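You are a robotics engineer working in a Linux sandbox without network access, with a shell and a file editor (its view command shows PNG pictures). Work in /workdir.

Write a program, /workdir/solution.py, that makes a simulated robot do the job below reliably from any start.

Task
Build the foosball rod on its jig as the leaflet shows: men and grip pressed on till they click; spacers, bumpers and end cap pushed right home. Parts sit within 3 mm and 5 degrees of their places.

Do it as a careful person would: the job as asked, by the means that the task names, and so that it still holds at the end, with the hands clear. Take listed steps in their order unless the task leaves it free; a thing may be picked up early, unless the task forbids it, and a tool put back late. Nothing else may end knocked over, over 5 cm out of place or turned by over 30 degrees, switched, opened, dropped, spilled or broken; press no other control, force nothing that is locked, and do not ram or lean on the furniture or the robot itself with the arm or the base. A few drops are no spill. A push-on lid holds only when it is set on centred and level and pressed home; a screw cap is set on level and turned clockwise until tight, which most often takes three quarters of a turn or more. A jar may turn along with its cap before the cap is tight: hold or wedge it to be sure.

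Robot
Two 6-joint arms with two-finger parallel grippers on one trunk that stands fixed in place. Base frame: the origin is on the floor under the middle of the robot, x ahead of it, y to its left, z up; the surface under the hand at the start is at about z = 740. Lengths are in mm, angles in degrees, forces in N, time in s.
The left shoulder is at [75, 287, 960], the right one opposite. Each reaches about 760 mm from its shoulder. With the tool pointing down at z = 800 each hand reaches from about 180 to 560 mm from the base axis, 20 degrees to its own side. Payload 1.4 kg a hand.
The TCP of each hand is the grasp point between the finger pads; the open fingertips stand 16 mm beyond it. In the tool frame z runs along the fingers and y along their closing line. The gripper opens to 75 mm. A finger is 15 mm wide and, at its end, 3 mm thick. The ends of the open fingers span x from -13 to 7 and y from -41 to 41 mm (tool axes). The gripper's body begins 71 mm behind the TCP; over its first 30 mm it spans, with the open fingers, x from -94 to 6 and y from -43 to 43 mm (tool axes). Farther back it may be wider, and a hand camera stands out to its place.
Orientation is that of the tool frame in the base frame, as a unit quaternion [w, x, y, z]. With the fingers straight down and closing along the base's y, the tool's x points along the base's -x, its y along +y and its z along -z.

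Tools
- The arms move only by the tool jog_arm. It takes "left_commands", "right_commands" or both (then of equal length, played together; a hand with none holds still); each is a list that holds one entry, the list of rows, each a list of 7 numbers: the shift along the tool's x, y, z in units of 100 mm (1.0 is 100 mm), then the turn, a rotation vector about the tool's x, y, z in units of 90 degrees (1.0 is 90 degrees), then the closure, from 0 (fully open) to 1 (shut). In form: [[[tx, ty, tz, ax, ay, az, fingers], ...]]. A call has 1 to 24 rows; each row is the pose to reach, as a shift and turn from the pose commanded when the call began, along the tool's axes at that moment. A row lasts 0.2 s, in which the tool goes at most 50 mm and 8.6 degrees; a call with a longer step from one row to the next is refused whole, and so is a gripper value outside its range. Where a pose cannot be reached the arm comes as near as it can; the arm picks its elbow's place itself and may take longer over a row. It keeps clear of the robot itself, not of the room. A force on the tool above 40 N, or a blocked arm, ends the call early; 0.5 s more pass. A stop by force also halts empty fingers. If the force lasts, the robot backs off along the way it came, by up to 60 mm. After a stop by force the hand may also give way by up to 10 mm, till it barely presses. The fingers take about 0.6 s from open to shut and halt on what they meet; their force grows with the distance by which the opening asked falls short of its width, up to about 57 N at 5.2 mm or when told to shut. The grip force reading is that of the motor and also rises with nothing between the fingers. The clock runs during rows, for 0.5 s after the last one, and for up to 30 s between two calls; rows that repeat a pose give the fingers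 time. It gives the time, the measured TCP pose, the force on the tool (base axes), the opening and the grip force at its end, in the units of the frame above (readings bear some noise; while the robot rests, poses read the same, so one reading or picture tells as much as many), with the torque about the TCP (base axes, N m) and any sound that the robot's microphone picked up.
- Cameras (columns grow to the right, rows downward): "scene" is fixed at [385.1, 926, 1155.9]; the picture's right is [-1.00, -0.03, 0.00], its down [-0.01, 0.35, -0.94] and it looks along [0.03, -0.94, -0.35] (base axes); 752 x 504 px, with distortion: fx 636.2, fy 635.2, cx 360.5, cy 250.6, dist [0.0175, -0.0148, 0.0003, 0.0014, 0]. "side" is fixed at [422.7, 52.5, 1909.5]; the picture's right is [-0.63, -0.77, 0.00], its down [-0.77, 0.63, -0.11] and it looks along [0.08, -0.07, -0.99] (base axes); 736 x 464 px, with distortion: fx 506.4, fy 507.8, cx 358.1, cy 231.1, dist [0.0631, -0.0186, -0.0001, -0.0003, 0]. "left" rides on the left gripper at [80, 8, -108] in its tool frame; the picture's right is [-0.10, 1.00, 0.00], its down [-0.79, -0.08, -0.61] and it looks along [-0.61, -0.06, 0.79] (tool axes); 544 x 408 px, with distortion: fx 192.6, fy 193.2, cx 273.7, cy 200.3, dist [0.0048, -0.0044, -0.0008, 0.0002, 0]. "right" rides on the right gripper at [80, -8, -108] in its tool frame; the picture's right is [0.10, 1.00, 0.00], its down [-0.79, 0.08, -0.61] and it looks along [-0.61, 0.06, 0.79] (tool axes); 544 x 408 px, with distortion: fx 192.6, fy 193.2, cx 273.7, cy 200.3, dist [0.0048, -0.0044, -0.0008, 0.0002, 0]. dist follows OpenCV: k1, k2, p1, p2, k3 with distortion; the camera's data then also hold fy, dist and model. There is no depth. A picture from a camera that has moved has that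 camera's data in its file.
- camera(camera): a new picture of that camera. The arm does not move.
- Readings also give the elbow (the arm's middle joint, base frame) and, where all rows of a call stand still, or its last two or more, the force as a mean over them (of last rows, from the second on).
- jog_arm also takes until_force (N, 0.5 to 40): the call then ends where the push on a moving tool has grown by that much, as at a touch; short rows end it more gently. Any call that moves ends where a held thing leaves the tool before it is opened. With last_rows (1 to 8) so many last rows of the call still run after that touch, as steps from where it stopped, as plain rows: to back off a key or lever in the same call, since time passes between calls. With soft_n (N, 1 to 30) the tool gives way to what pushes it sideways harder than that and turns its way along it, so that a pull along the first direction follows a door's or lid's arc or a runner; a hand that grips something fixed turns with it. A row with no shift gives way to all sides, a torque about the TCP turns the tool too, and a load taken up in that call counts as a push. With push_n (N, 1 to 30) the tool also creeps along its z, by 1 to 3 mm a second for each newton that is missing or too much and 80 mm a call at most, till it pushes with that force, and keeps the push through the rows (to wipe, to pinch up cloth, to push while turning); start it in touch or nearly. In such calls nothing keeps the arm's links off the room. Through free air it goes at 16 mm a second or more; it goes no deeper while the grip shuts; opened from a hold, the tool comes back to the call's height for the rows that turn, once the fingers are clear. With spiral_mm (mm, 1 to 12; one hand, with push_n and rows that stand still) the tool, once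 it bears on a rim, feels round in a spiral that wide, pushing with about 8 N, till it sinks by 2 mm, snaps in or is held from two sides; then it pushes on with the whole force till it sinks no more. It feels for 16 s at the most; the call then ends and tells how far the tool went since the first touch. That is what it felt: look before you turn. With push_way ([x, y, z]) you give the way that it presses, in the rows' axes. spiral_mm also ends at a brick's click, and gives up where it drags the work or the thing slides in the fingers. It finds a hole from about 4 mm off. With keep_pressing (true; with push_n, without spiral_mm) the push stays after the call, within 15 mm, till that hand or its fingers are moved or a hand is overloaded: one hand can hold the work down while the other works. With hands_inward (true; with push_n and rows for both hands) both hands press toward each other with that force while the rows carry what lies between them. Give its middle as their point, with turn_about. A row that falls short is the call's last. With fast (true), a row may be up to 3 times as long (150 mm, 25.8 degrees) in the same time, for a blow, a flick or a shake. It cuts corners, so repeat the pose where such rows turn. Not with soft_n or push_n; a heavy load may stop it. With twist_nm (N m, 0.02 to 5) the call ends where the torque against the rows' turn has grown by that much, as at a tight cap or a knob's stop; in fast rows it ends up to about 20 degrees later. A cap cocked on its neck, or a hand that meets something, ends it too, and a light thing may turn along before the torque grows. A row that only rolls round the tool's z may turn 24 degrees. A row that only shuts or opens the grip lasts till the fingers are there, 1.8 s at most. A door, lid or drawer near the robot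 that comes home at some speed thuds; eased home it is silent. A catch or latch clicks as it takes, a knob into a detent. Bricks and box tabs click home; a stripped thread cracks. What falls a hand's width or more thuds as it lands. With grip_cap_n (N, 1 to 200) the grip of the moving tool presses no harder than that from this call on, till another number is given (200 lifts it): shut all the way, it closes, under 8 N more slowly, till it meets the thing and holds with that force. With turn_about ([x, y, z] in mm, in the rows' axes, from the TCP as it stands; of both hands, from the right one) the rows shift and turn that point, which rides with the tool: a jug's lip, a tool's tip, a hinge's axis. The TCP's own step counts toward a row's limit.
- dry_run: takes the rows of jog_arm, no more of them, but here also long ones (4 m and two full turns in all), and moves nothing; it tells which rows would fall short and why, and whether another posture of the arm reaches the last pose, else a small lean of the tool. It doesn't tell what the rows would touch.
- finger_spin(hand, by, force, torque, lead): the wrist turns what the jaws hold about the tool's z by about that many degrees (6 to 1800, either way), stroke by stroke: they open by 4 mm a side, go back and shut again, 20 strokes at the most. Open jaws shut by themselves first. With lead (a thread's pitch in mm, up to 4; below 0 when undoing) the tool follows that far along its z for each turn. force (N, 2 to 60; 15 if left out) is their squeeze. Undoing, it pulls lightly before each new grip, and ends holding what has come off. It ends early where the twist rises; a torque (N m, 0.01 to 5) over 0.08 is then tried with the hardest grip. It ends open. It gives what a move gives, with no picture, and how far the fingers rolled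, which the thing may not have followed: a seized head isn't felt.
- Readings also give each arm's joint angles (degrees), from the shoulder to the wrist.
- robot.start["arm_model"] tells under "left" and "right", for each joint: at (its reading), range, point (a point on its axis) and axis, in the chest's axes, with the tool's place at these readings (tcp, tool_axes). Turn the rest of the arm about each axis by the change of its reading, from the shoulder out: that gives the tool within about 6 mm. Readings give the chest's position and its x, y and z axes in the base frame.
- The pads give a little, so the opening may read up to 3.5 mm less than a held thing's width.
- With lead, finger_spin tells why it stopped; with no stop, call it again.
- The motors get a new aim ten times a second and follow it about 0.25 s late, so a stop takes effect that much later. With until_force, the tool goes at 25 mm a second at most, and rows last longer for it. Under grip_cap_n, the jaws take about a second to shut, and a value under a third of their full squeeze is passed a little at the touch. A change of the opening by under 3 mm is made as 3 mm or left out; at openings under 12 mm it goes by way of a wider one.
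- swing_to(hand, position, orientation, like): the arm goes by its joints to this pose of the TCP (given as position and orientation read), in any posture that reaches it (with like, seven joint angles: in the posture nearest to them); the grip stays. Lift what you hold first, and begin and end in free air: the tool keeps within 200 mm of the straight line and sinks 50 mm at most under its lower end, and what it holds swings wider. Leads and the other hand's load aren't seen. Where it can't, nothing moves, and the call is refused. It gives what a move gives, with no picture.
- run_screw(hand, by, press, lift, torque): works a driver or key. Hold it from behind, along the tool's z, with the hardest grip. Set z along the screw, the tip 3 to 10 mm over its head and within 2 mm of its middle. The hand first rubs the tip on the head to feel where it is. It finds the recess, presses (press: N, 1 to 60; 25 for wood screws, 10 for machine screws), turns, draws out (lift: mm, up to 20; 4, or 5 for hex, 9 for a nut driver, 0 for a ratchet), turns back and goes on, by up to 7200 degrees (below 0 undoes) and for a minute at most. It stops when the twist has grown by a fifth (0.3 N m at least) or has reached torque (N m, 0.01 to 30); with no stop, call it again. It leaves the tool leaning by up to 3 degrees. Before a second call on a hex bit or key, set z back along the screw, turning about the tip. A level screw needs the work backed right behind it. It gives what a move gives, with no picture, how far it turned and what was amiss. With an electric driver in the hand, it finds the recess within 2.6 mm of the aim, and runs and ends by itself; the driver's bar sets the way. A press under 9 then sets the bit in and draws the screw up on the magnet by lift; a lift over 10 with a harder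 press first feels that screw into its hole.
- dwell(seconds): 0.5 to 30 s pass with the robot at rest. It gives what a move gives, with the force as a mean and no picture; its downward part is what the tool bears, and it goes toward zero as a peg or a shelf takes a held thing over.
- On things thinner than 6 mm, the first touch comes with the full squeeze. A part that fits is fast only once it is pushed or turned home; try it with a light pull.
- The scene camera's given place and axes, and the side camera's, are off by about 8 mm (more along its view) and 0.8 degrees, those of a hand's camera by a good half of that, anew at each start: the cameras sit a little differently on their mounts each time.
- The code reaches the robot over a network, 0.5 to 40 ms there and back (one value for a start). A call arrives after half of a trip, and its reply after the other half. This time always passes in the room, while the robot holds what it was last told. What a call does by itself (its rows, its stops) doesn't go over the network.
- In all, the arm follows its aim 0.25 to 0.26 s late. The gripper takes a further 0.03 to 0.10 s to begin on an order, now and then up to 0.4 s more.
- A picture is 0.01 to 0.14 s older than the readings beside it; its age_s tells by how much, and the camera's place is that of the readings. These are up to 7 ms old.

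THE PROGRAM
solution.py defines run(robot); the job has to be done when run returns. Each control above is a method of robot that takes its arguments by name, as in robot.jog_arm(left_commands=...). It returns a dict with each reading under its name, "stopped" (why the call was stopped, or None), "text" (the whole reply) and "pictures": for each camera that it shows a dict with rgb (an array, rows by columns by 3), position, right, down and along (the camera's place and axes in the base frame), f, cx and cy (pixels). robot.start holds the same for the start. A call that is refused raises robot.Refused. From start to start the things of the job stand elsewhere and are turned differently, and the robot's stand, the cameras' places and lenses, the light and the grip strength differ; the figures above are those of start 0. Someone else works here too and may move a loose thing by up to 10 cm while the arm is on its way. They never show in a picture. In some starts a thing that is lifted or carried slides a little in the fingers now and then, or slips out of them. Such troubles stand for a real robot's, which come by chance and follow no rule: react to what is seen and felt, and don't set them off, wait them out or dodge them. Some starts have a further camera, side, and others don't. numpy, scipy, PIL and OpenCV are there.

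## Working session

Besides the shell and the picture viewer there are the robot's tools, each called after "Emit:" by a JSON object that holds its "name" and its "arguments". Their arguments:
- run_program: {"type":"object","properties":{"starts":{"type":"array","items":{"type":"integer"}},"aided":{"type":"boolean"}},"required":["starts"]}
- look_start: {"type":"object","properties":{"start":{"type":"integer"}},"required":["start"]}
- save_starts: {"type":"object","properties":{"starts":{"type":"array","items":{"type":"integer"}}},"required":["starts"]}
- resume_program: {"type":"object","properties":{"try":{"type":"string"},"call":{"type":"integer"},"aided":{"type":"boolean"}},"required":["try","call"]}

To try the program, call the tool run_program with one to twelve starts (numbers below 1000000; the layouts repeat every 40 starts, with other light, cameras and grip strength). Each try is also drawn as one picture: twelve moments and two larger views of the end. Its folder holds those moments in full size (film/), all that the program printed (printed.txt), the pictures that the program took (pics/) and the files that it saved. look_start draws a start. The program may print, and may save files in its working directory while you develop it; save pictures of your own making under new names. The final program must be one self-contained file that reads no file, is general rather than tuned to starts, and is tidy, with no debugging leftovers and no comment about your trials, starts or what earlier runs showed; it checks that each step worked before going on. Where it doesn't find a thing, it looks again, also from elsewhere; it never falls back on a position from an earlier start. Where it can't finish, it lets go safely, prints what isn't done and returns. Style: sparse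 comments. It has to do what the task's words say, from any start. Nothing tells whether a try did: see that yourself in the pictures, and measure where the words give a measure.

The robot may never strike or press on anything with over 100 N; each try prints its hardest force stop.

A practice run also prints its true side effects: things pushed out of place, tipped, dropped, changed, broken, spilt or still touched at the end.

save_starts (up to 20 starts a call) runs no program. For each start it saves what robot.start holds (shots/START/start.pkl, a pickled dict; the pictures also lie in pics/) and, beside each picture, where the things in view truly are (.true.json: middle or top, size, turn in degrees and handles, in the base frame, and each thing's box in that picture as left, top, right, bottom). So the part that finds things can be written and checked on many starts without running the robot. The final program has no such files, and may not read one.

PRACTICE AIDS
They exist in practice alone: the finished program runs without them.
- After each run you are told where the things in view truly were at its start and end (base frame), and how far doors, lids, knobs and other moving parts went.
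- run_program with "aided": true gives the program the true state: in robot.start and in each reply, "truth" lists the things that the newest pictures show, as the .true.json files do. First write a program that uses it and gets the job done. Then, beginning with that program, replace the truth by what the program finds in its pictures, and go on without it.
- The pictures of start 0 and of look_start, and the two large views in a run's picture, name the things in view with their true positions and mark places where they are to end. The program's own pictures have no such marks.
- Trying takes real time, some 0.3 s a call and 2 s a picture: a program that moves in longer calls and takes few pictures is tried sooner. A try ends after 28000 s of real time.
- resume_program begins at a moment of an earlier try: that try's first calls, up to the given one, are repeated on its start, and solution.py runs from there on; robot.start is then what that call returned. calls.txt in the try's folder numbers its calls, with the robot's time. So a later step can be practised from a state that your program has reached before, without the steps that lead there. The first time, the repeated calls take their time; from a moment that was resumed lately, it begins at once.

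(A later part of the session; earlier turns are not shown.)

```bash
cd /workdir; cat src/e_plan.py src/f_find.py
```

```text
# ---------------------------------------------------------------- room for the hand

PIVOT = np.array([0, 0, 9.0])  # where the pads bear on a held thing


def skin(corners, step):
    """Points on the faces of an axis-parallel box."""
    low, high = corners.min(0), corners.max(0)
    points = grid(*(np.linspace(a, b, int((b - a) / step) + 2) for a, b in zip(low, high)))
    return points[((points == low) | (points == high)).any(1)]


def finger_points(width):
    z, share, s, outer = grid((16, 13, 9, 4, -2, -9, -17, -27, -37, -47, -58), np.linspace(0, 1, 7), (-1, 1), (0, 1)).T
    back, thick = -6.2 - 1.19 * (16 - z), 1.7 + 0.275 * (16 - z)
    return np.c_[7 + share * (back - 7), s * (width / 2 + outer * thick), z]


def body_points(width):
    wide = max(43, width / 2 + 27)
    return np.r_[skin(box(-94, 7, -wide, wide, -101, -62), 22), skin(box(68, 94, -20, 20, -122, -95), 14),
                 skin(box(-80, -8, -35, 35, -200, -120), 45)]


class Relief:
    """The heights of the table and what stands on it, on a millimetre grid, with the leaflet as a slope behind the jig."""

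    CORNER = np.array([-400, -760])

    def __init__(self, bodies):
        self.top, self.maps = np.zeros((1520, 760), np.float32), {}
        self.top[:, :TABLE_EDGE - 3 - self.CORNER[0]] = -200
        for p in sorted((carry(M, p) for shape, M in bodies for p in shape.parts), key=lambda p: p[:, 2].max()):
            outline = cv2.convexHull(np.round((p[:, :2] - self.CORNER) * 8).astype(np.int32))
            cv2.fillConvexPoly(self.top, outline, float(p[:, 2].max()), shift=3)
        behind = self.top[360:-360, 145 - self.CORNER[0]:]
        behind[:] = np.maximum(behind, np.minimum(np.arange(behind.shape[1]) * 2.2, 330))

    def clearance(self, points, margin):
        """How far the lowest of the points is over whatever lies within margin mm of it."""
        if margin not in self.maps:
            form = cv2.MORPH_ELLIPSE if margin < 5 else cv2.MORPH_RECT
            self.maps[margin] = cv2.dilate(self.top, cv2.getStructuringElement(form, (2 * margin + 1,) * 2))
        x, y = (np.clip(points[..., k] - self.CORNER[k] + 0.5, 0, self.top.shape[1 - k] - 1).astype(np.int32) for k in (0, 1))
        return (points[..., 2] - self.maps[margin][y, x]).min(-1)

    def crowding(self, tools, width):
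        """A cost that grows as the hand at each pose nears other things and is infinite where it would hit them."""
        fingers, body = carry(tools, finger_points(width)), carry(tools, body_points(width))
        return (np.where((self.clearance(fingers, 0) < -0.5) | (self.clearance(body, 8) < 4), np.inf, 0)
                + 0.8 * (self.clearance(fingers, 2) < -0.5) + 0.2 * (self.clearance(fingers, 4) < -0.5))


def tool_at(tip, lean, yaw=0, tilt=0):
    """Tool poses with the middle of the fingertips at tip, leaning away from the camera, tilted sideways and turned."""
    return pose(tip, rz(yaw) @ rx(tilt) @ ry(-np.asarray(lean, float)) @ DOWN) @ pose([-0.4, 0, -16])


def upward(tool):
    """The steepest way that keeps the jaws on either side of what is between them."""
    return unit(EZ - tool[:3, 1] * tool[2, 1])


def access(arm, tools, relief, openings):
    """The cost of bringing the open hand down to each pose."""
    cost = arm.strain(tools)
    good = np.isfinite(cost)
    if good.any():
        cost[good] += arm.strain(shifted(tools[good], EZ * 40))
    openings = np.broadcast_to(openings, cost.shape)
    for opening in np.unique(openings):
        good = np.isfinite(cost) & (openings == opening)
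        if good.any():
            cost[good] += relief.crowding(tools[good], opening)
    return cost


class Grasps:
    """Ways to take a thing: tool poses in its frame, costs, openings, and which of them suit its fitting."""

    def __init__(self, *families):
        columns = zip(*([tools, *np.broadcast_arrays(*rest, tools[:, 0, 0])[:3]] for tools, *rest in families))
        self.tools, self.costs, self.openings, self.final = map(np.concatenate, columns)


def shell_grasps(kind):
    """Best across the torso with the camera over the foot, clear of walls and rod; else askew, by legs or foot, or from another side."""
    floor = MIDDLES[kind][2] - 7
    lean = np.array([0, 6, 12, 20, 28, 35, 41, 46, 50, 54, 58])
    x = -1 + 0 * lean if kind == "plain" else np.interp(lean, (0, 35, 50), (-18, -11.5, -10.5))
    tips = np.c_[x, 0 * x, floor + (1.5 if kind == "plain" else 2.5) + 6.6 * sin(lean)]
    families = [(tool_at(tips, lean), np.abs(lean - 20) / 100 + extra, opening, True) for opening, extra in ((44, 0), (37, 0.5))]
    for roll, x, width, extra in ((0, -4, 30, 0.1), (0, -36, 20, 0.8), (0, -66, 22, 1.6), (180, -4, 30, 0.6), (180, 8, 30, 0.6),
                                  (180, -66, 22, 1), (90, -4, 14, 0.6), (-90, -4, 14, 0.6)):
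        for skew in (0, 20, 35, 50):
            lean, yaw, way = grid((-35, -20, -10, 0, 12, 25, 36, 45, 50), (0, 180), {-skew, skew}).T
            tips = np.c_[x + 0 * lean, 0 * lean, floor + 1.5 + 6.6 * np.abs(sin(lean))]
            opening = min(75, round((width + 16 * sin(skew)) / cos(skew) + 11))
            tools = twist(np.r_[ORIGIN, roll * EX], MIDDLES[kind]) @ tool_at(tips, lean, yaw + way)
            families.append((tools, np.abs(lean - 10) / 100 + extra + skew / 15, opening, False))
    return Grasps(*families)


def tube_grasps(kind):
    """Across the sides, at a slant to the axis that is small for fitting; else, for a ring, by its faces."""
    shape, ways = SHAPES[kind], []
    for slant, lead, cost in ((10, 0.4, 0), (0, 0.4, 0.1), (20, 0.4, 0.1), (-15, 0.4, 1), (30, 0.4, 1), (40, 0.2, 1.2), (50, 0.2, 1.5),
                              (40, 0.7, 1.6), (50, 0.7, 1.9), (70, 0.2, 3), (90, 0.2, 3), (70, 0.9, 3.3), (90, 0.9, 3.3)):
        tip = pose([-7 * cos(slant), 0, shape.half * (1 - lead) - 6.6 * cos(slant)], ry(slant - 90))
        ways.append((tip, cost, 2 * shape.radius, slant <= 50))
        ways.append((rx(180) @ tip, cost + 0.5 * (not shape.bore), 2 * shape.radius, slant <= (50 if shape.bore else 10)))
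    if shape.bore:
        ways += [(rx(flip) @ pose([-2, 0, 0], ry(-90) @ rz(90)), 3, 2 * shape.half, False) for flip in (0, 180)]
    return Grasps(*((rz(np.arange(0, 360, 15)) @ tip @ pose([-0.4, 0, -16]), cost + tight, round(width + room), suits)
                    for tip, cost, width, suits in ways for room, tight in ((14, 0), (7, 0.5))))


def as_gripped(kind, M):
    """How a thing at M in the tool's frame lies once the jaws have squared it; a tube's mouth leads and its x points to the hand."""
    if kind in MIDDLES:
        across = M[:3, 1 + np.abs(M[1, 1:3]).argmax()]
        axis = np.cross(across, EY * np.sign(across[1]))
        M = twist(np.r_[ORIGIN, unit(axis) * np.degrees(np.arcsin(norm(axis)))], PIVOT) @ M
        return shifted(M, -EY * carry(M, MIDDLES[kind])[1])
    axis = M[:3, 2]
    if abs(axis[1]) > 0.7:
        return pose(place(M) * [1, 0, 1], np.c_[-EZ, -EX, EY])
    axis = unit(axis * [1, 0, 1])
    if SHAPES[kind].bore and axis[0] + 0.3 * axis[2] < 0:
        axis = -axis
    y = EY if axis[0] + 0.3 * axis[2] > 0 else -EY
    return pose(place(M) * [1, 0, 1], np.c_[np.cross(y, axis), y, axis])


def on_rod(s, y, roll):
    """Poses of a tube on that side of the rod, its z inward and its x leaning from upright toward the robot."""
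    return pose(np.multiply.outer(y, s * EY) + AXIS * EZ, ry(-np.asarray(roll, float)) @ pose(R=np.c_[EZ, -s * EX, -s * EY]))


GRASPS = {kind: tube_grasps(kind) if kind in TUBES else shell_grasps(kind) for kind in SHAPES if kind != "rod"}
BARE = Relief([])


def hand_points(arm):
    """Points on the hand and what it holds, in the tool's frame."""
    points = [finger_points(max(arm.width, arm.opening))[::3], body_points(75)]
    return np.vstack(points + ([carry(arm.in_hand, arm.held.shape.hull)] if arm.held else []))


def route(arm, M, relief):
    """Poses that lead up, across and down to M, high enough to pass over everything."""
    here, points = arm.goal, hand_points(arm)
    qa, qb = arm.solve(here)[0], arm.solve(M)[0]
    count = int(max(norm(place(M) - place(here)) / 40, np.abs(qb - qa).max() / 7)) + 2
    share = (0.5 - 0.5 * cos(np.arange(count + 1) * 180 / count)) * 0.4 + np.linspace(0, 0.6, count + 1)
    path = pose(place(here) + np.outer(share, place(M) - place(here)), arm.model(qa + np.outer(share, qb - qa), arm.errors))
    lack = 22 - relief.clearance(carry(path, points), 16)
    if lack.max() > 0:
        path[:, 2, 3] = np.maximum(path[:, 2, 3], (path[:, 2, 3] + lack)[lack > 0].max())
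    up, down = (int(d / 22 + 0.8) for d in (path[0, 2, 3] - here[2, 3], path[-1, 2, 3] - M[2, 3]))
    return [*(between(here, path[0], up) if up else []), *path, *([path[-1], *between(path[-1], M, down)] if down else []), M, M]


def viewpoint(arm, point, distance, relief, yaws=(0, -30, 30)):
    """A tool pose whose camera sees the point from as steeply above as the arm allows."""
    lean, yaw, far = grid(np.arange(-15, 46, 7.5), yaws, (1, 1.2)).T
    R = rz(yaw) @ ry(-lean) @ DOWN
    sight = R[:, :3, :3] @ arm.mount[:3, :3] @ unit(np.array([0, -0.33, 1]))
    tools = pose(point - sight * (distance * far)[:, None] - R[:, :3, :3] @ place(arm.mount), R)
    cost = arm.strain(tools) + np.abs(lean) / 40 + np.abs(yaw - yaws[0]) / 150 + (far - 1) * 3
    cost[relief.clearance(carry(tools, hand_points(arm)), 16) < 15] = np.inf
    return tools[cost.argmin()] if np.isfinite(cost.min()) else None


# ---------------------------------------------------------------- finding things

WOOD_COLOUR = np.array([1, 0.81, 0.6], np.float32)


class Thing:
    def __init__(self, kind, M):
        self.kind, self.shape, self.pose = kind, SHAPES[kind], M
        self.fitted, self.score = False, 0.0

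    @property
    def body(self):
        return self.shape, self.pose

    @property
    def middle(self):
        return carry(self.pose, MIDDLES.get(self.kind, ORIGIN))

    @property
    def flat(self):
        """Whether a shell lies on the table, the right way up."""
        return self.middle[2] < 9.5 and self.pose[2, 2] > cos(4)

    def threaded(self, s):
        """Whether a tube is on that side of the fitted rod."""
        x, y, z = place(self.pose)
        return np.hypot(x, z - AXIS) < 5 and 250 < s * y < ROD_END + self.shape.half


def find_jig(view):
    """Poses of the jig in the base frame that suit the view, best first."""
    bodies = [(JIG, np.eye(4)), (ROD, ROD_REST)]
    trials = grid(np.arange(-60, 61, 6), np.arange(-72, 73, 8), (-16, 0, 16), (-2.4, -0.8, 0.8, 2.4))
    found = []
    for x, y in grid((480, 600, 720), (-130, 20, 170)):
        edges = Edges(view, [(s, pose([x, y, 740]) @ M) for s, M in bodies], most=300)
        if len(edges.uv) > 100:
            poses = pose(trials[:, :3] + [x, y, 740], rz(trials[:, 3]))
            score = view.lined_up(view.project(carry(poses, edges.points - [x, y, 740])), edges.across).mean(1)
            found.append((score.max(), poses[score.argmax()]))
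    fits = [(Fit([view], [(s, J @ M) for s, M in bodies], place(J), spread((10, 10, 8), (0.8, 0.8, 1)), most=500), J)
            for _, J in sorted(found, key=lambda f: -f[0])[:4]]
    return [fit.move @ J for fit, J in sorted(fits, key=lambda f: -f[0].score)]


def colours(view):
    """How red, white and black each pixel is, from 0 to 1, against the colour of the wood."""
    if not hasattr(view, "masks"):
        uv = view.project(grid(np.arange(-210, 70, 8), np.arange(-560, 561, 8), [0]))
        u, v = uv[view.inside(uv)].astype(int).T
        rgb = cv2.GaussianBlur(view.rgb.astype(np.float32), (0, 0), 0.6)
        wood = rgb[v, u][view.free[v, u] > 0]
        wood = np.median(wood if len(wood) > 20 else rgb.reshape(-1, 3), 0)
        r, g, b = np.moveaxis(rgb / wood * WOOD_COLOUR, 2, 0)
        # Differences between the channels aren't changed by sheen.
        tan, red, light = (r - b) / 0.4, (r - 1.8 * g + 0.8 * b) / (r - 0.5 * g + 0.1), (r + g + b) / WOOD_COLOUR.sum()
        woody = ((tan > 0.5) & (red < 0.15)).astype(np.float32)
        tan, light = (c * (cv2.blur(woody, (61, 61)) + 0.02) / (cv2.blur(c * woody, (61, 61)) + 0.02) for c in (tan, light))
        view.masks = {RED: np.clip((red - 0.08) / 0.14, 0, 1) * np.clip((r - g - 0.08) / 0.08, 0, 1),
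                      WHITE: np.clip((0.6 - tan / np.maximum(light, 1)) / 0.25, 0, 1) * np.clip((light - 0.8) / 0.2, 0, 1),
                      BLACK: np.clip((0.46 - tan) / 0.24, 0, 1) * np.clip((0.95 - light) / 0.2, 0, 1)}
    return view.masks


def evidence(view, material, others):
    """For each pixel, 1 where it has that colour, -1 where it hasn't and 0 where that tells nothing."""
    mask = colours(view)[material]
    table = np.zeros(mask.shape, np.uint8)
    rim = np.r_[grid(np.linspace(TABLE_EDGE, 150, 30), (-595, 595), [0]), grid((TABLE_EDGE, 150), np.linspace(-595, 595, 60), [0])]
    cv2.fillConvexPoly(table, cv2.convexHull(view.project(rim).astype(np.int32)), 1)
    alike = [(shape, M) for shape, M in others if material in shape.material or shape is ROD
             or (material == WHITE and shape is SHAPES["striped"])]
    telling = view.free * table * (1 - cv2.dilate(view.outline(alike), np.ones((2, 2))))
    if material == WHITE:
        size = int(30 * view.f[0] / view.eye[2])
        glare = cv2.blur(mask * telling, (2 * size,) * 2) / (cv2.blur(telling, (2 * size,) * 2) + 0.1) > 0.33
        telling = telling * (1 - cv2.dilate(glare.astype(np.uint8), np.ones((size, size))))
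    return (2 * mask - 1) * telling


def best_views(views, points, count=2):
    """The views that show most of the points, and largest."""
    def worth(view):
        uv = view.project(points)
        return (view.inside(uv) * view.sample(view.free, uv)).mean() ** 2 / norm(view.eye - points.mean(0))
    return sorted(views, key=worth, reverse=True)[:count]


def plan_form(yaw):
    """A shell's outline about its middle, on a 2.5 mm grid."""
    form = np.zeros((57, 57), np.uint8)
    for part in SHAPES["plain"].parts:
        corners = carry(rz(yaw), part - MIDDLES["plain"])[:, :2] / 2.5 + 28
        cv2.fillConvexPoly(form, cv2.convexHull(np.round(corners * 8).astype(np.int32)), 1, shift=3)
    return form.astype(np.float32)


FORMS = [plan_form(yaw) for yaw in range(0, 360, 6)]


def shell_matches(views, others, z):
    """Where a shell's outline at height z covers red that the bodies don't account for: match, middle and yaw, best first."""
    xs, ys = np.arange(-300, 170, 2.5), np.arange(-680, 680, 2.5)
    points = np.stack([*np.meshgrid(xs, ys), np.full((len(ys), len(xs)), z)], -1)
    total, weight = 0, 1e-4
    for view in views:
        sign = evidence(view, RED, others)
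        sign = np.maximum(sign, np.minimum(2 * colours(view)[WHITE] - 1, cv2.dilate(sign, np.ones((9, 9)))) * (sign != 0))
        uv, far = view.project(points), norm(points - view.eye, axis=-1)
        value = view.sample(sign, uv) * view.inside(uv) * (view.eye[2] / far) ** 4 * (300 / far) ** 2
        total, weight = total + np.maximum(value, 0), weight + np.abs(value)
    red = (total / weight).astype(np.float32)
    scores = np.array([cv2.filter2D(red, -1, (1.6 * f - 0.6 * cv2.dilate(f, np.ones((7, 7)))) / f.sum(), borderType=0) for f in FORMS])
    matches = []
    while scores.max() > 0.3 and len(matches) < 12:
        k, j, i = np.unravel_index(scores.argmax(), scores.shape)
        matches.append((scores.max(), points[j, i], 6 * k))
        rows = slice(max(j - 60, 0), j + 60)
        taken = np.zeros_like(red)
        taken[j, i] = 1
        taken = cv2.filter2D(taken[rows], -1, FORMS[k][::-1, ::-1].copy(), borderType=0)
        for form, score in zip(FORMS, scores):
            score[rows] -= 2 * cv2.filter2D(taken, -1, form / form.sum(), borderType=0)
    return matches


def match_shell(kinds, rolls, point, yaw, slack, views, others):
    """The shell, of those kinds and rolled by one of those angles, that best fits the views near a match."""
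    best, options = best_views(views, point + box(-40, 40, -40, 40, 0, 1), 3 if len(rolls) > 1 else 2), []
    for kind, roll, end in itertools.product(sorted(set(kinds)), rolls, (0, 180)):
        thing = Thing(kind, pose(point, rz(yaw + end) @ rx(roll)) @ pose(-MIDDLES[kind]))
        fit = Fit(best, [thing.body], point, spread(*slack, rz(yaw)), others, most=200)
        thing.pose = fit.move @ thing.pose
        sunk = max(-2.5 - carry(thing.pose, thing.shape.hull)[:, 2].min(), 0)
        thing.score = fit.score * min(fit.count / 120, 1) - 0.06 * (roll != 0) - 0.03 * sunk
        options.append(thing)
    print("   shell", point, yaw, *(f"{t.score:.2f}" for t in options))  #D
    return max(options, key=lambda t: t.score)


def find_shells(kinds, views, others):
    """Shells of the wanted kinds: first those that lie flat on the table, then any at other heights and slants."""
    kinds, found = [kind for kind in kinds if kind in MIDDLES], []

    def bodies():
        return [*others, *(t.body for t in found)]

    for _, point, yaw in shell_matches(views, others, 7) if kinds else []:
        thing = kinds and match_shell(kinds, [0], point, yaw, ((4, 4, 1), (1, 1, 4)), views, bodies())
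        if thing and thing.score > 0.53:
            found.append(thing)
            kinds.remove(thing.kind)
    while kinds:
        matches = sorted((m for z in (7, 19, 34, 52) for m in shell_matches(views, bodies(), z)[:2]), key=lambda m: -m[0])
        options = [match_shell(kinds, (0, 180, 90, -90), point, yaw, ((5, 4, 5), (12, 9, 5)), views, bodies())
                   for _, point, yaw in matches[:3]]
        thing = max(options, key=lambda t: t.score, default=None)
        if thing is None or thing.score < 0.33:
            break
        found.append(thing)
        kinds.remove(thing.kind)
    return found


def laid_flat(kind, M):
    """The pose in which a shell that is let go at M, with its lower end on the table, comes to lie."""
    end = np.array([FOOT if M[2, 0] > 0 else HEAD, 0, MIDDLES[kind][2]])
    return pose([*carry(M, end)[:2], 7], rz(angle(*M[:2, 0]))) @ pose(-end)


def along(centre, axis):
    """The pose of a tube with that middle and axis, its y level."""
    y = unit(np.cross(EZ + [1e-6, 0, 0], axis))
    return pose(centre, np.stack([np.cross(y, axis), y, axis], -1))


def ribbing(view, poses):
    """Square mm of a bumper, at each pose, on which the picture's lines run round its axis as its ribs and bore do."""
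    rings = (12.8, -4.5, 0), (12.8, 0, 0), (12.8, 4.5, 0), (8.5, -10, -1), (8.5, 10, 1)
    points = np.vstack([circle(r, z, 16) for r, z, _ in rings])
    normals = np.vstack([circle(1 - abs(face), face, 16) for _, _, face in rings])
    uv, ahead = (view.project(carry(poses @ rz(a), points)) for a in (0, 2))
    facing = (unit(carry(inv(poses), view.eye)[:, None] - points) * normals).sum(-1)
    return 18 * (np.clip(facing * 1.3 - 0.3, 0, 1) * view.lined_up(uv, unit(ahead - uv)[..., ::-1] * [1, -1])).sum(1)


def match_tube(shape, views, signs, others, centre, scatter):
    """The pose near centre at which the tube's outline covers most of its colour and least else, and that area in square mm."""
    rng, size, samples = np.random.default_rng(0), np.hypot(shape.radius, shape.half), []
    for view, sign in zip(views, signs):
        far = norm(view.eye - centre)
        across = unit(np.cross(view.eye - centre, [EX, np.cross(view.eye - centre, EX)]))
        disc = rng.permutation(grid(*[np.linspace(-1, 1, 34)] * 2))
        points = centre + disc[norm(disc, axis=1) < 1] @ across * (size + 2 * scatter)
        uv, rays = view.project(points), unit(points - view.eye)
        value = view.sample(sign, uv) * view.inside(uv) * (cast(others, view.eye, rays)[0] > far - 4)
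        samples.append((view.eye, rays[value != 0].astype(np.float32), value[value != 0] * ((size + 2 * scatter) * 2 / 33) ** 2))

    def score(trials):
        c, a = trials[:, :3].astype(np.float32), unit(trials[:, 3:]).astype(np.float32)
        lowest = c[:, 2] - shape.half * np.abs(a[:, 2]) - shape.radius * np.hypot(a[:, 0], a[:, 1])
        total = -10 * np.minimum(lowest, 0) ** 2
        for eye, rays, value in samples:
            w = eye.astype(np.float32) - c
            s, slope = (w * a).sum(1, keepdims=True), a @ rays.T + 1e-7
            A, B, C = 1.00001 - slope ** 2, w @ rays.T - s * slope, (w * w).sum(1, keepdims=True) - s * s
            t0, t1 = (-shape.half - s) / slope, (shape.half - s) / slope
            nearest, first, last = (np.sqrt(np.abs((A * t + 2 * B) * t + C))
                                    for t in (np.clip(-B / A, np.minimum(t0, t1), np.maximum(t0, t1)), t0, t1))
            cover = np.clip(np.minimum(shape.radius - nearest, np.maximum(first, last) - shape.bore + 9 * (not shape.bore)) * 0.7 + 0.5, 0, 1)
            total = total + cover @ value / len(samples)
        if shape is SHAPES["bumper"]:
            total = total + sum(ribbing(view, along(c, a)) for view in views) / len(views)
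        return total

    axes = unit(rng.standard_normal((400, 3)) * ([1, 1, 0.2] if shape.half > 20 else 1))
    trials = np.c_[centre + rng.standard_normal((400, 3)) * scatter * 0.6, axes]
    for k in range(7):
        best = trials[np.argsort(-score(trials))[:max(8, 30 - 5 * k)]]
        noise = rng.standard_normal((160, 6)) * np.r_[[scatter * 0.5] * 3, [3 / size] * 3] * 0.68 ** k
        trials = np.r_[best, best[rng.integers(len(best), size=160)] + noise]
        trials[:, 3:] = unit(trials[:, 3:])
    return along(best[0, :3], best[0, 3:]), float(score(best[:1])[0])


def at_rest(kind, M):
    """The pose of a loose tube, set level or upright where it nearly is, and down on what bears it."""
    shape, (x, y, z), axis = SHAPES[kind], place(M), M[:3, 2]
    axis = unit(axis * ([1, 1, 0] if abs(axis[2]) < 0.12 else EZ if abs(axis[2]) > 0.985 else 1))
    floor = 3.3 * (-198 < x < -110 and 350 < abs(y) < 440)
    levels = np.array([floor + shape.half * abs(axis[2]) + shape.radius * norm(axis[:2]), CRADLES[kind][2], z + 4])
    k = np.abs(levels - z).argmin()
    a = np.cross(M[:3, 2], axis)
    return pose([x, y, levels[k] if k < 2 else z], turn(np.degrees(a)) @ M[:3, :3])


def mouth_first(shape, M, views, others):
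    """The pose of a cap or grip, turned so that its z leaves the end that shows a dark bore."""
    vote = -0.03 * np.sign(M[1, 3]) * M[1, 2]
    for end in (1, -1):
        total, weight = 0, 0.1
        for view in views:
            bore, rim = (carry(M, circle(r, end * shape.half, 12)) for r in (4.5, shape.radius / 2 + 4))
            facing, far = end * unit(view.eye - bore.mean(0)) @ M[:3, 2], norm(bore - view.eye, axis=1)
            if (facing > 0.2 and view.inside(view.project(rim)).all()
                    and (cast([*others, *view.hand], view.eye, unit(bore - view.eye))[0] > far).all()):
                dark, light = (np.percentile(view.sample(view.light, view.project(points)), 30) + 3 for points in (bore, rim))
                w = (facing * 300 / far[0]) ** 2
                total, weight = total + w * np.clip(0.87 - dark / light, -0.15, 0.3), weight + w
        vote += end * total / weight
        print(f"      end {end * M[:3, 2].round(1)} {total / weight:.2f} {weight:.1f}")  #D
    return M if vote > 0 else M @ rx(180)


def explain(kinds, centre, views, others):
    """For each kind, how well such a tube near centre accounts for the views, and that tube."""
    best, options = best_views(views, centre + box(-20, 20, -20, 20, -10, 10), 3), {}
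    signs = [evidence(view, SHAPES[kinds[0]].material[0], others) for view in best]
    for kind in set(kinds):
        shape = SHAPES[kind]
        M, area = match_tube(shape, best, signs, others, centre, 18 if kind == "grip" else 6)
        if not shape.bore:
            M = mouth_first(shape, M, views, others)
        fit = Fit(best, [(shape, M)], place(M), spread(1.5, 5), others, most=300, seek=False)
        options[kind] = area * (0.7 + fit.score / 2), Thing(kind, at_rest(kind, fit.move @ M))
        print(f"   tube {centre} {kind} {place(fit.move @ M).round()} {(fit.move @ M)[:3, 2].round(2)} area {area:.0f} fit {fit.score:.2f} {fit.count}")  #D
    return options


def most_coloured(points, views, material, size, others):
    """The point round which the views show most of a colour that the bodies don't account for, or None."""
    votes, weight = 0, 2e-4
    for view in views:
        uv, far = view.project(points), norm(points - view.eye, axis=1)
        w = view.inside(uv) * view.sample(view.free, uv) * (view.eye[2] / far) ** 2 * (200 / far) ** 2
        blurred = cv2.GaussianBlur(np.maximum(evidence(view, material, others), 0), (0, 0), size * view.f[0] / view.eye[2])
        votes, weight = votes + w * view.sample(blurred, uv), weight + w + 0.01
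    return points[(votes / weight).argmax()] if (votes / weight).max() > 0.08 else None


def find_threaded(kind, s, views, others):
    """A tube of that kind on that side of the fitted rod, where its colour shows beside the steel; or None."""
    shape = SHAPES[kind]
    ys = np.arange(HOMES[kind] - shape.half - 3, ROD_END + 2 * shape.half)
    points, total, weight = place(on_rod(s, ys, 0)), 0, 0.1
    for view in views:
        sign, sight = evidence(view, shape.material[0], others), points - view.eye
        for side in (1, -1):
            uv = view.project(points + side * unit(np.cross(sight, EY)) * (shape.radius / 2 + 4.5))
            value = view.sample(sign, uv) * view.inside(uv) * (150 / norm(sight, axis=1)) ** 2
            total, weight = total + value, weight + np.abs(value)
    profile = ndimage.gaussian_filter1d(ndimage.uniform_filter1d(total / weight, int(2 * shape.half), mode="constant"), 2)
    M = on_rod(s, ys[profile.argmax()], 0)
    fit = Fit(best_views(views, carry(M, shape.hull)), [(shape, M)], place(M), spread((0.3, 2, 0.3), 0.5), others, most=300)
    print(f"   threaded {kind} {s} {ys[profile.argmax()]} {profile.max():.2f} fit {fit.score:.2f} {fit.x[1]:.1f}")  #D
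    return Thing(kind, fit.move @ M) if profile.max() > 0.3 and fit.score > 0.25 else None


def find_tubes(kinds, views, others):
    """Rings, cap and grip of the wanted kinds, wherever their colour isn't accounted for by the other bodies."""
    def likeliest(blob):
        return max(blob.values(), key=lambda option: option[0])[1]

    found = []
    for group, size in ((["grip"], 16), (["spacer"], 5.5), (["bumper", "cap"], 5.5)):
        wanted, blobs, bodies = [kind for kind in kinds if kind in group], [], [*others, *(t.body for t in found)]
        points = grid(np.arange(-240, 140, 4), np.arange(-580, 581, 4), (12, 26, 44))
        for _ in range(len(wanted) + 2):
            known = bodies + [likeliest(blob).body for blob in blobs]
            centre = most_coloured(points, views, TUBES[group[0]][2], size, known) if len(blobs) < len(wanted) else None
            if centre is None:
                break
            blob = explain(wanted, centre, views, known)
            if max(worth for worth, _ in blob.values()) > 22 * size:
                blobs.append(blob)
            points = points[norm((points - centre)[:, :2], axis=1) > 12]
        for k in [*range(len(blobs))] * 2:
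            centre, rest = place(likeliest(blobs[k]).pose), [likeliest(blob) for blob in blobs if blob is not blobs[k]]
            if any(norm(place(t.pose) - centre) < 45 for t in rest):
                blobs[k] = explain(wanted, centre, views, bodies + [t.body for t in rest])
        if blobs:
            worth = np.array([[blob[kind][0] for kind in wanted] for blob in blobs])
            found += [blobs[i][wanted[j]][1] for i, j in zip(*linear_sum_assignment(-worth))]
    return found
```

```bash
cd /workdir; cat src/g_job.py
```

```text
# ---------------------------------------------------------------- seeing, moving and handling

SLIP = spread((3, 0.5, 4), (1, 10, 1))
NAMES = {"plain": "plain shell", "striped": "striped shell", "spacer": "spacer", "bumper": "bumper", "cap": "end cap", "grip": "grip"}
SQUEEZE = {"spacer": 30, "bumper": 12, "cap": 12, "grip": 25}


class Cell:
    """The two arms, what is known of the things, and the skills that all steps share."""

    def __init__(self, robot):
        self.robot, self.arms = robot, [Arm(robot, name) for name in SIDE]
        self.things, self.rod = [], Thing("rod", ROD_REST)
        self.misses, self.setbacks, self.rng = [], 0, np.random.default_rng(0)

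    def loose(self, kind=None):
        return [t for t in self.things if not t.fitted and kind in (None, t.kind)]

    def bodies(self, but=()):
        held = [arm.held for arm in self.arms]
        return [(JIG, np.eye(4)), *(t.body for t in [self.rod, *self.things] if t not in but and t not in held)]

    def relief(self, *but):
        return Relief(self.bodies(but))

    def picks(self, arm, thing):
        """The cost of each grasp on the thing, shuffled a little after setbacks so that others get a turn."""
        G = GRASPS[thing.kind]
        whim = self.rng.random(len(G.costs)) * 0.25 * min(self.setbacks, 4)
        return access(arm, thing.pose @ G.tools, self.relief(thing), G.openings) + G.costs + whim

    # -------- seeing

    def check_hold(self, arm, view, wide):
        """Sees how the held thing sits: near where it was taken, or else within the wide prior."""
        thing, shape = arm.held, arm.held.shape
        if thing.kind in TUBES and shape.material[0] == BLACK and abs(arm.taken[1, 2]) < 0.7:
            shape = tube_shape(*TUBES[thing.kind], squash=min(1, arm.width / 2 / shape.radius))
        narrow = spread((0.5, 0.2, 1.3), (0.3, 2, 0.3)) if thing.kind in TUBES else spread((1.2, 0.5, 1.2), (1, 3, 1))
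        view.pose, view.hand = arm.mount, hand_bodies(np.eye(4), arm.width)
        fit = Fit([view], [(shape, arm.taken)], PIVOT, narrow, most=500)
        print(f"    in hand {fit.score:.2f} {fit.count} {fit.x.round(1)}")  #D
        if wide is not None or fit.score < 0.3:
            slid = best_fit([view], [(shape, arm.in_hand)], PIVOT, SLIP if wide is None else wide)
            if slid.score > max(fit.score + 0.1, 0.35):
                print(f"    SLID {slid.score:.2f} {slid.count} {slid.x.round(1)}")  #D
                arm.in_hand = arm.taken = slid.move @ arm.in_hand
                thing.score = slid.score
                return
        thing.score = fit.score
        if fit.score > 0.3:
            arm.in_hand = fit.move @ arm.taken

    def look(self, arm, wide=None):
        """Takes a picture, and from it how the held thing sits and where the hand is."""
        view = arm.view()
        if arm.held and arm.held is not self.rod:
            self.still_held(arm)
            self.check_hold(arm, view, wide)
        loose = self.loose() + [self.rod] * (self.rod.pose is not ROD_REST and not self.rod.fitted)
        fit = arm.locate(view, arm.q, arm.width, self.bodies(loose), [t.body for t in loose if t is not arm.held])
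        print(f"    look {arm.name} {fit.score:.2f} {fit.count} {fit.x.round(1)} sd {np.sqrt(np.diag(fit.cov))[:3].round(2)}")  #D
        if arm.held and arm.held is not self.rod:
            arm.held.pose = arm.tool @ arm.in_hand
        return view

    def still_held(self, arm):
        if arm.width < 5:
            thing, arm.held = arm.held, None
            self.lose(thing, "slipped out of the hand")

    def lose(self, thing, why):
        self.things.remove(thing)
        self.misses.append(thing.middle)
        raise Trouble(f"the {NAMES[thing.kind]} {why}")

    def refind(self, thing, view, slack):
        fit = best_fit([view], [thing.body], thing.middle, slack, self.bodies([thing]))
        print(f"    refind {fit.score:.2f} {fit.count} {fit.x.round(1)}")  #D
        # What was missed here before, and yet found here again, is only hard to see.
        if fit.score < 0.4 - 0.12 * sum(norm(thing.middle - miss) < 12 for miss in self.misses):
            self.lose(thing, "isn't where it was expected")
        thing.pose = fit.move @ thing.pose
        if thing.kind in TUBES and thing.pose[2, 3] < 38:
            thing.pose = at_rest(thing.kind, thing.pose)

    def survey(self):
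        """Finds the jig, how each arm errs, and the loose parts."""
        jig = find_jig(View(self.robot.start["pictures"]["scene"]))[0]
        print("jig", place(jig).round())  #D
        views = []
        for arm in self.arms:
            arm.base = inv(jig)
            arm.stay()
        for arm in self.arms:
            shots = []
            for y, opening in ((110, 75), (290, 30), (440, 55)):
                self.travel(arm, viewpoint(arm, np.array([-105, y * arm.s, 0]), 320, self.relief()), opening)
                shots.append((arm.view(), arm.q, arm.width))
                arm.find_fingers(shots[-1][0], arm.width)
            print("mount", gap(arm.mount, arm.told_mount).round(1))  #D
            for shot in shots + shots[:1]:
                fit = arm.locate(*shot, self.bodies(), [])
                print(f"    survey {arm.name} {fit.score:.2f} {fit.count} {fit.x.round(1)}")  #D
            views += [shot[0] for shot in shots]
            arm.stay()
        self.list_parts(views)

    def missing(self):
        kinds = ["plain", "striped"] * 5 + ["spacer", "bumper"] * 2 + ["cap", "grip"]
        for thing in self.things:
            if thing.kind in kinds:
                kinds.remove(thing.kind)
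        return kinds

    def views_of(self, arm, point, distance, yaws=(0, -30, 30)):
        """A picture of that place, or none if the camera can't get there."""
        M = viewpoint(arm, np.array(point, float), distance, self.relief(), yaws)
        if M is None:
            return []
        self.travel(arm, M, 75)
        return [self.look(arm)]

    def list_parts(self, views):
        """Keeps the things that the views show in their places and finds the rest, the doubtful ones from near by."""
        for thing in self.loose() if self.rod.fitted else self.things[:]:
            best = best_views(views, carry(thing.pose, thing.shape.hull))
            fit = Fit(best, [thing.body], thing.middle, spread(1, 1), self.bodies([thing]), most=200, seek=False)
            if fit.score < 0.35:
                print(f"   gone {thing.kind} {place(thing.pose).round()} {fit.score:.2f}")  #D
                self.things.remove(thing)
        for arm in self.arms if self.rod.fitted else []:
            kind = next((kind for kind in ("spacer", "bumper", ENDS[arm.name]) if not self.is_on(kind, arm)), None)
            if kind in self.missing():
                near = [view for y in (300, 420) for view in self.views_of(arm, (0, y * arm.s, AXIS), 170)]
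                self.things += filter(None, [find_threaded(kind, arm.s, near, self.bodies())])
        doubtful = [t for t in self.add_missing(views) if t.kind in TUBES or t.score < 0.53 or not t.flat]
        spots = np.array([t.middle for t in doubtful])
        while len(spots):
            near = norm(spots - spots[0], axis=1) < 105
            point, spots = spots[near].mean(0), spots[~near]
            for yaw in (-80, 0, 80):
                views += self.views_of(self.arms[int(point[1] < 0)], point, 190, np.array([1, 0.6]) * yaw * np.sign(point[1]))
        if doubtful:
            self.things = [t for t in self.things if t not in doubtful]
            self.add_missing(views)
        print("missing", self.missing())  #D

    def add_missing(self, views):
        count = len(self.things)
        for find in (find_shells, find_tubes):
            self.things += find(self.missing(), views, self.bodies())
        return self.things[count:]

    def is_on(self, kind, arm):
        return any(t.kind == kind and t.fitted and t.threaded(arm.s) for t in self.things)

    def take_stock(self):
        """Looks over the loose parts anew, and from more places while some are missing."""
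        views = []
        for x, distance, ys in ((-105, 320, (110, 290, 440)), (20, 260, (80, 260, 430)), (-150, 220, (70, 230, 390, 520))):
            for arm, y in itertools.product(self.arms, ys):
                views += self.views_of(arm, (x, y * arm.s, 0), distance)
            self.list_parts(views)
            if not self.missing():
                return

    # -------- moving

    def park(self, arm):
        home = arm.base @ pose([270, 390 * arm.s, 960], DOWN)
        if norm(place(home) - place(arm.goal)) > 30:
            arm.trim = np.zeros(6)
            arm.follow(route(arm, home, self.relief()))

    def travel(self, arm, M, opening=None):
        for other in self.arms:
            if other is not arm and arm.s * (M[1, 3] - other.goal[1, 3]) < 330:
                self.park(other)
        path = route(arm, M, self.relief())
        if opening is not None:
            arm.opening = opening
        arm.trim = np.zeros(6)
        if arm.follow(path)["stopped"]:
            raise Trouble("the hand was stopped on its way")
        print("    travel", gap(arm.tool, M).round(1))  #D
        # A miss in free air tells how far the robot's commanded pose has strayed from the one kept here.
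        share = 1 if norm(gap(arm.tool, M) * [1, 1, 1, 3, 3, 3]) > 9 else 0.3
        arm.aim = links(joints(arm.aim, arm.s)[0] + (arm.q - arm.asked) * share, arm.s)[-1]

    def take(self, arm, thing, grasp, opening):
        """Comes down on the thing, watching it, and shuts the jaws."""
        slack = spread((3, 3, 1), 6) if thing.kind in TUBES else spread((3, 3, 0.7), (1, 1, 3)) if thing.flat else spread((3, 3, 2), 3)
        tool = thing.pose @ grasp
        up = upward(tool)
        self.travel(arm, shifted(tool @ pose([0, 0, -25]), up * 35), opening)
        self.refind(thing, self.look(arm), slack)
        arm.slide(shifted(thing.pose @ grasp, up * 18), 20)
        self.refind(thing, self.look(arm), slack / 2)
        tool = thing.pose @ grasp
        settle({arm: shifted(tool, up * 18)}, (1.2, 1.2, 4), 2)
        arm.slide(tool, 6)
        settle({arm: tool}, (1.5, 2, 1.5), 2)
        reply = arm.grip(0, SQUEEZE.get(thing.kind, 200))
        print("    gripped", arm.width, reply[arm.name + "_gripper_force"], gap(arm.tool, tool).round(1))  #D
        if arm.width < 6:
            self.lose(thing, "wasn't between the jaws")
        arm.held, arm.trim = thing, np.zeros(6)
        arm.in_hand = arm.taken = as_gripped(thing.kind, inv(arm.tool) @ thing.pose)

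    def pick(self, arm, thing, grasp, opening):
        self.take(arm, thing, grasp, opening)
        arm.slide(shifted(arm.goal, EZ * 30))
        if thing.kind in TUBES:
            self.look(arm, spread((2, 1, 2), (2, 6, 2)))
            return
        skew = angle(np.abs(grasp[1:3, 1]).max(), abs(grasp[0, 1]))
        self.look(arm, spread((2 + skew / 10, 1 + skew / 20, 2), (2, 6, 2 + skew * 0.4)))
        if thing.score < 0.3:
            arm.slide(shifted(arm.goal, -EZ * 30), 6)
            self.lose(self.let_go(arm), "can't be made out in the hand")

    def let_go(self, arm, force=None):
        """Opens the jaws, at rest or leaning on with a slight force, and draws the hand away."""
        thing = arm.held
        thing.pose = arm.tool @ arm.in_hand
        if force is None:
            arm.stay()
        arm.follow([arm.goal] * 2, ORIGIN if force is None else force)
        wide = 2 * thing.shape.radius if thing.kind in TUBES and abs(arm.in_hand[1, 2]) < 0.7 else arm.width
        arm.grip(wide + 9)
        arm.held, up = None, upward(arm.goal)
        arm.follow([*arm.way(shifted(arm.goal, up * 22), 7)[:-1], *[shifted(arm.goal @ pose([0, 0, -15]), up * 35)] * 2])
        return thing

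    def put_down(self, arm, spot):
        self.travel(arm, shifted(spot @ inv(arm.in_hand), EZ * 20))
        self.look(arm, SLIP)
        if arm.held.kind in TUBES:
            settle({arm: shifted(spot @ inv(arm.in_hand), EZ * 12)}, (1.5, 1.5, 4), 2)
        arm.slide(shifted(spot @ inv(arm.in_hand), -EZ * 4), 6)
        thing, slack = self.let_go(arm), spread((3, 3, 1.5), (3, 3, 4))
        if thing.kind not in TUBES:
            thing.pose, slack = laid_flat(thing.kind, thing.pose), spread((4, 4, 0.7), (1, 1, 5))
        aslant = thing.kind not in TUBES and spot[2, 2] < cos(10)
        for view in self.views_of(arm, thing.middle, 200) if aslant else [self.look(arm)]:
            self.refind(thing, view, slack * (1 + 3 * aslant))
```

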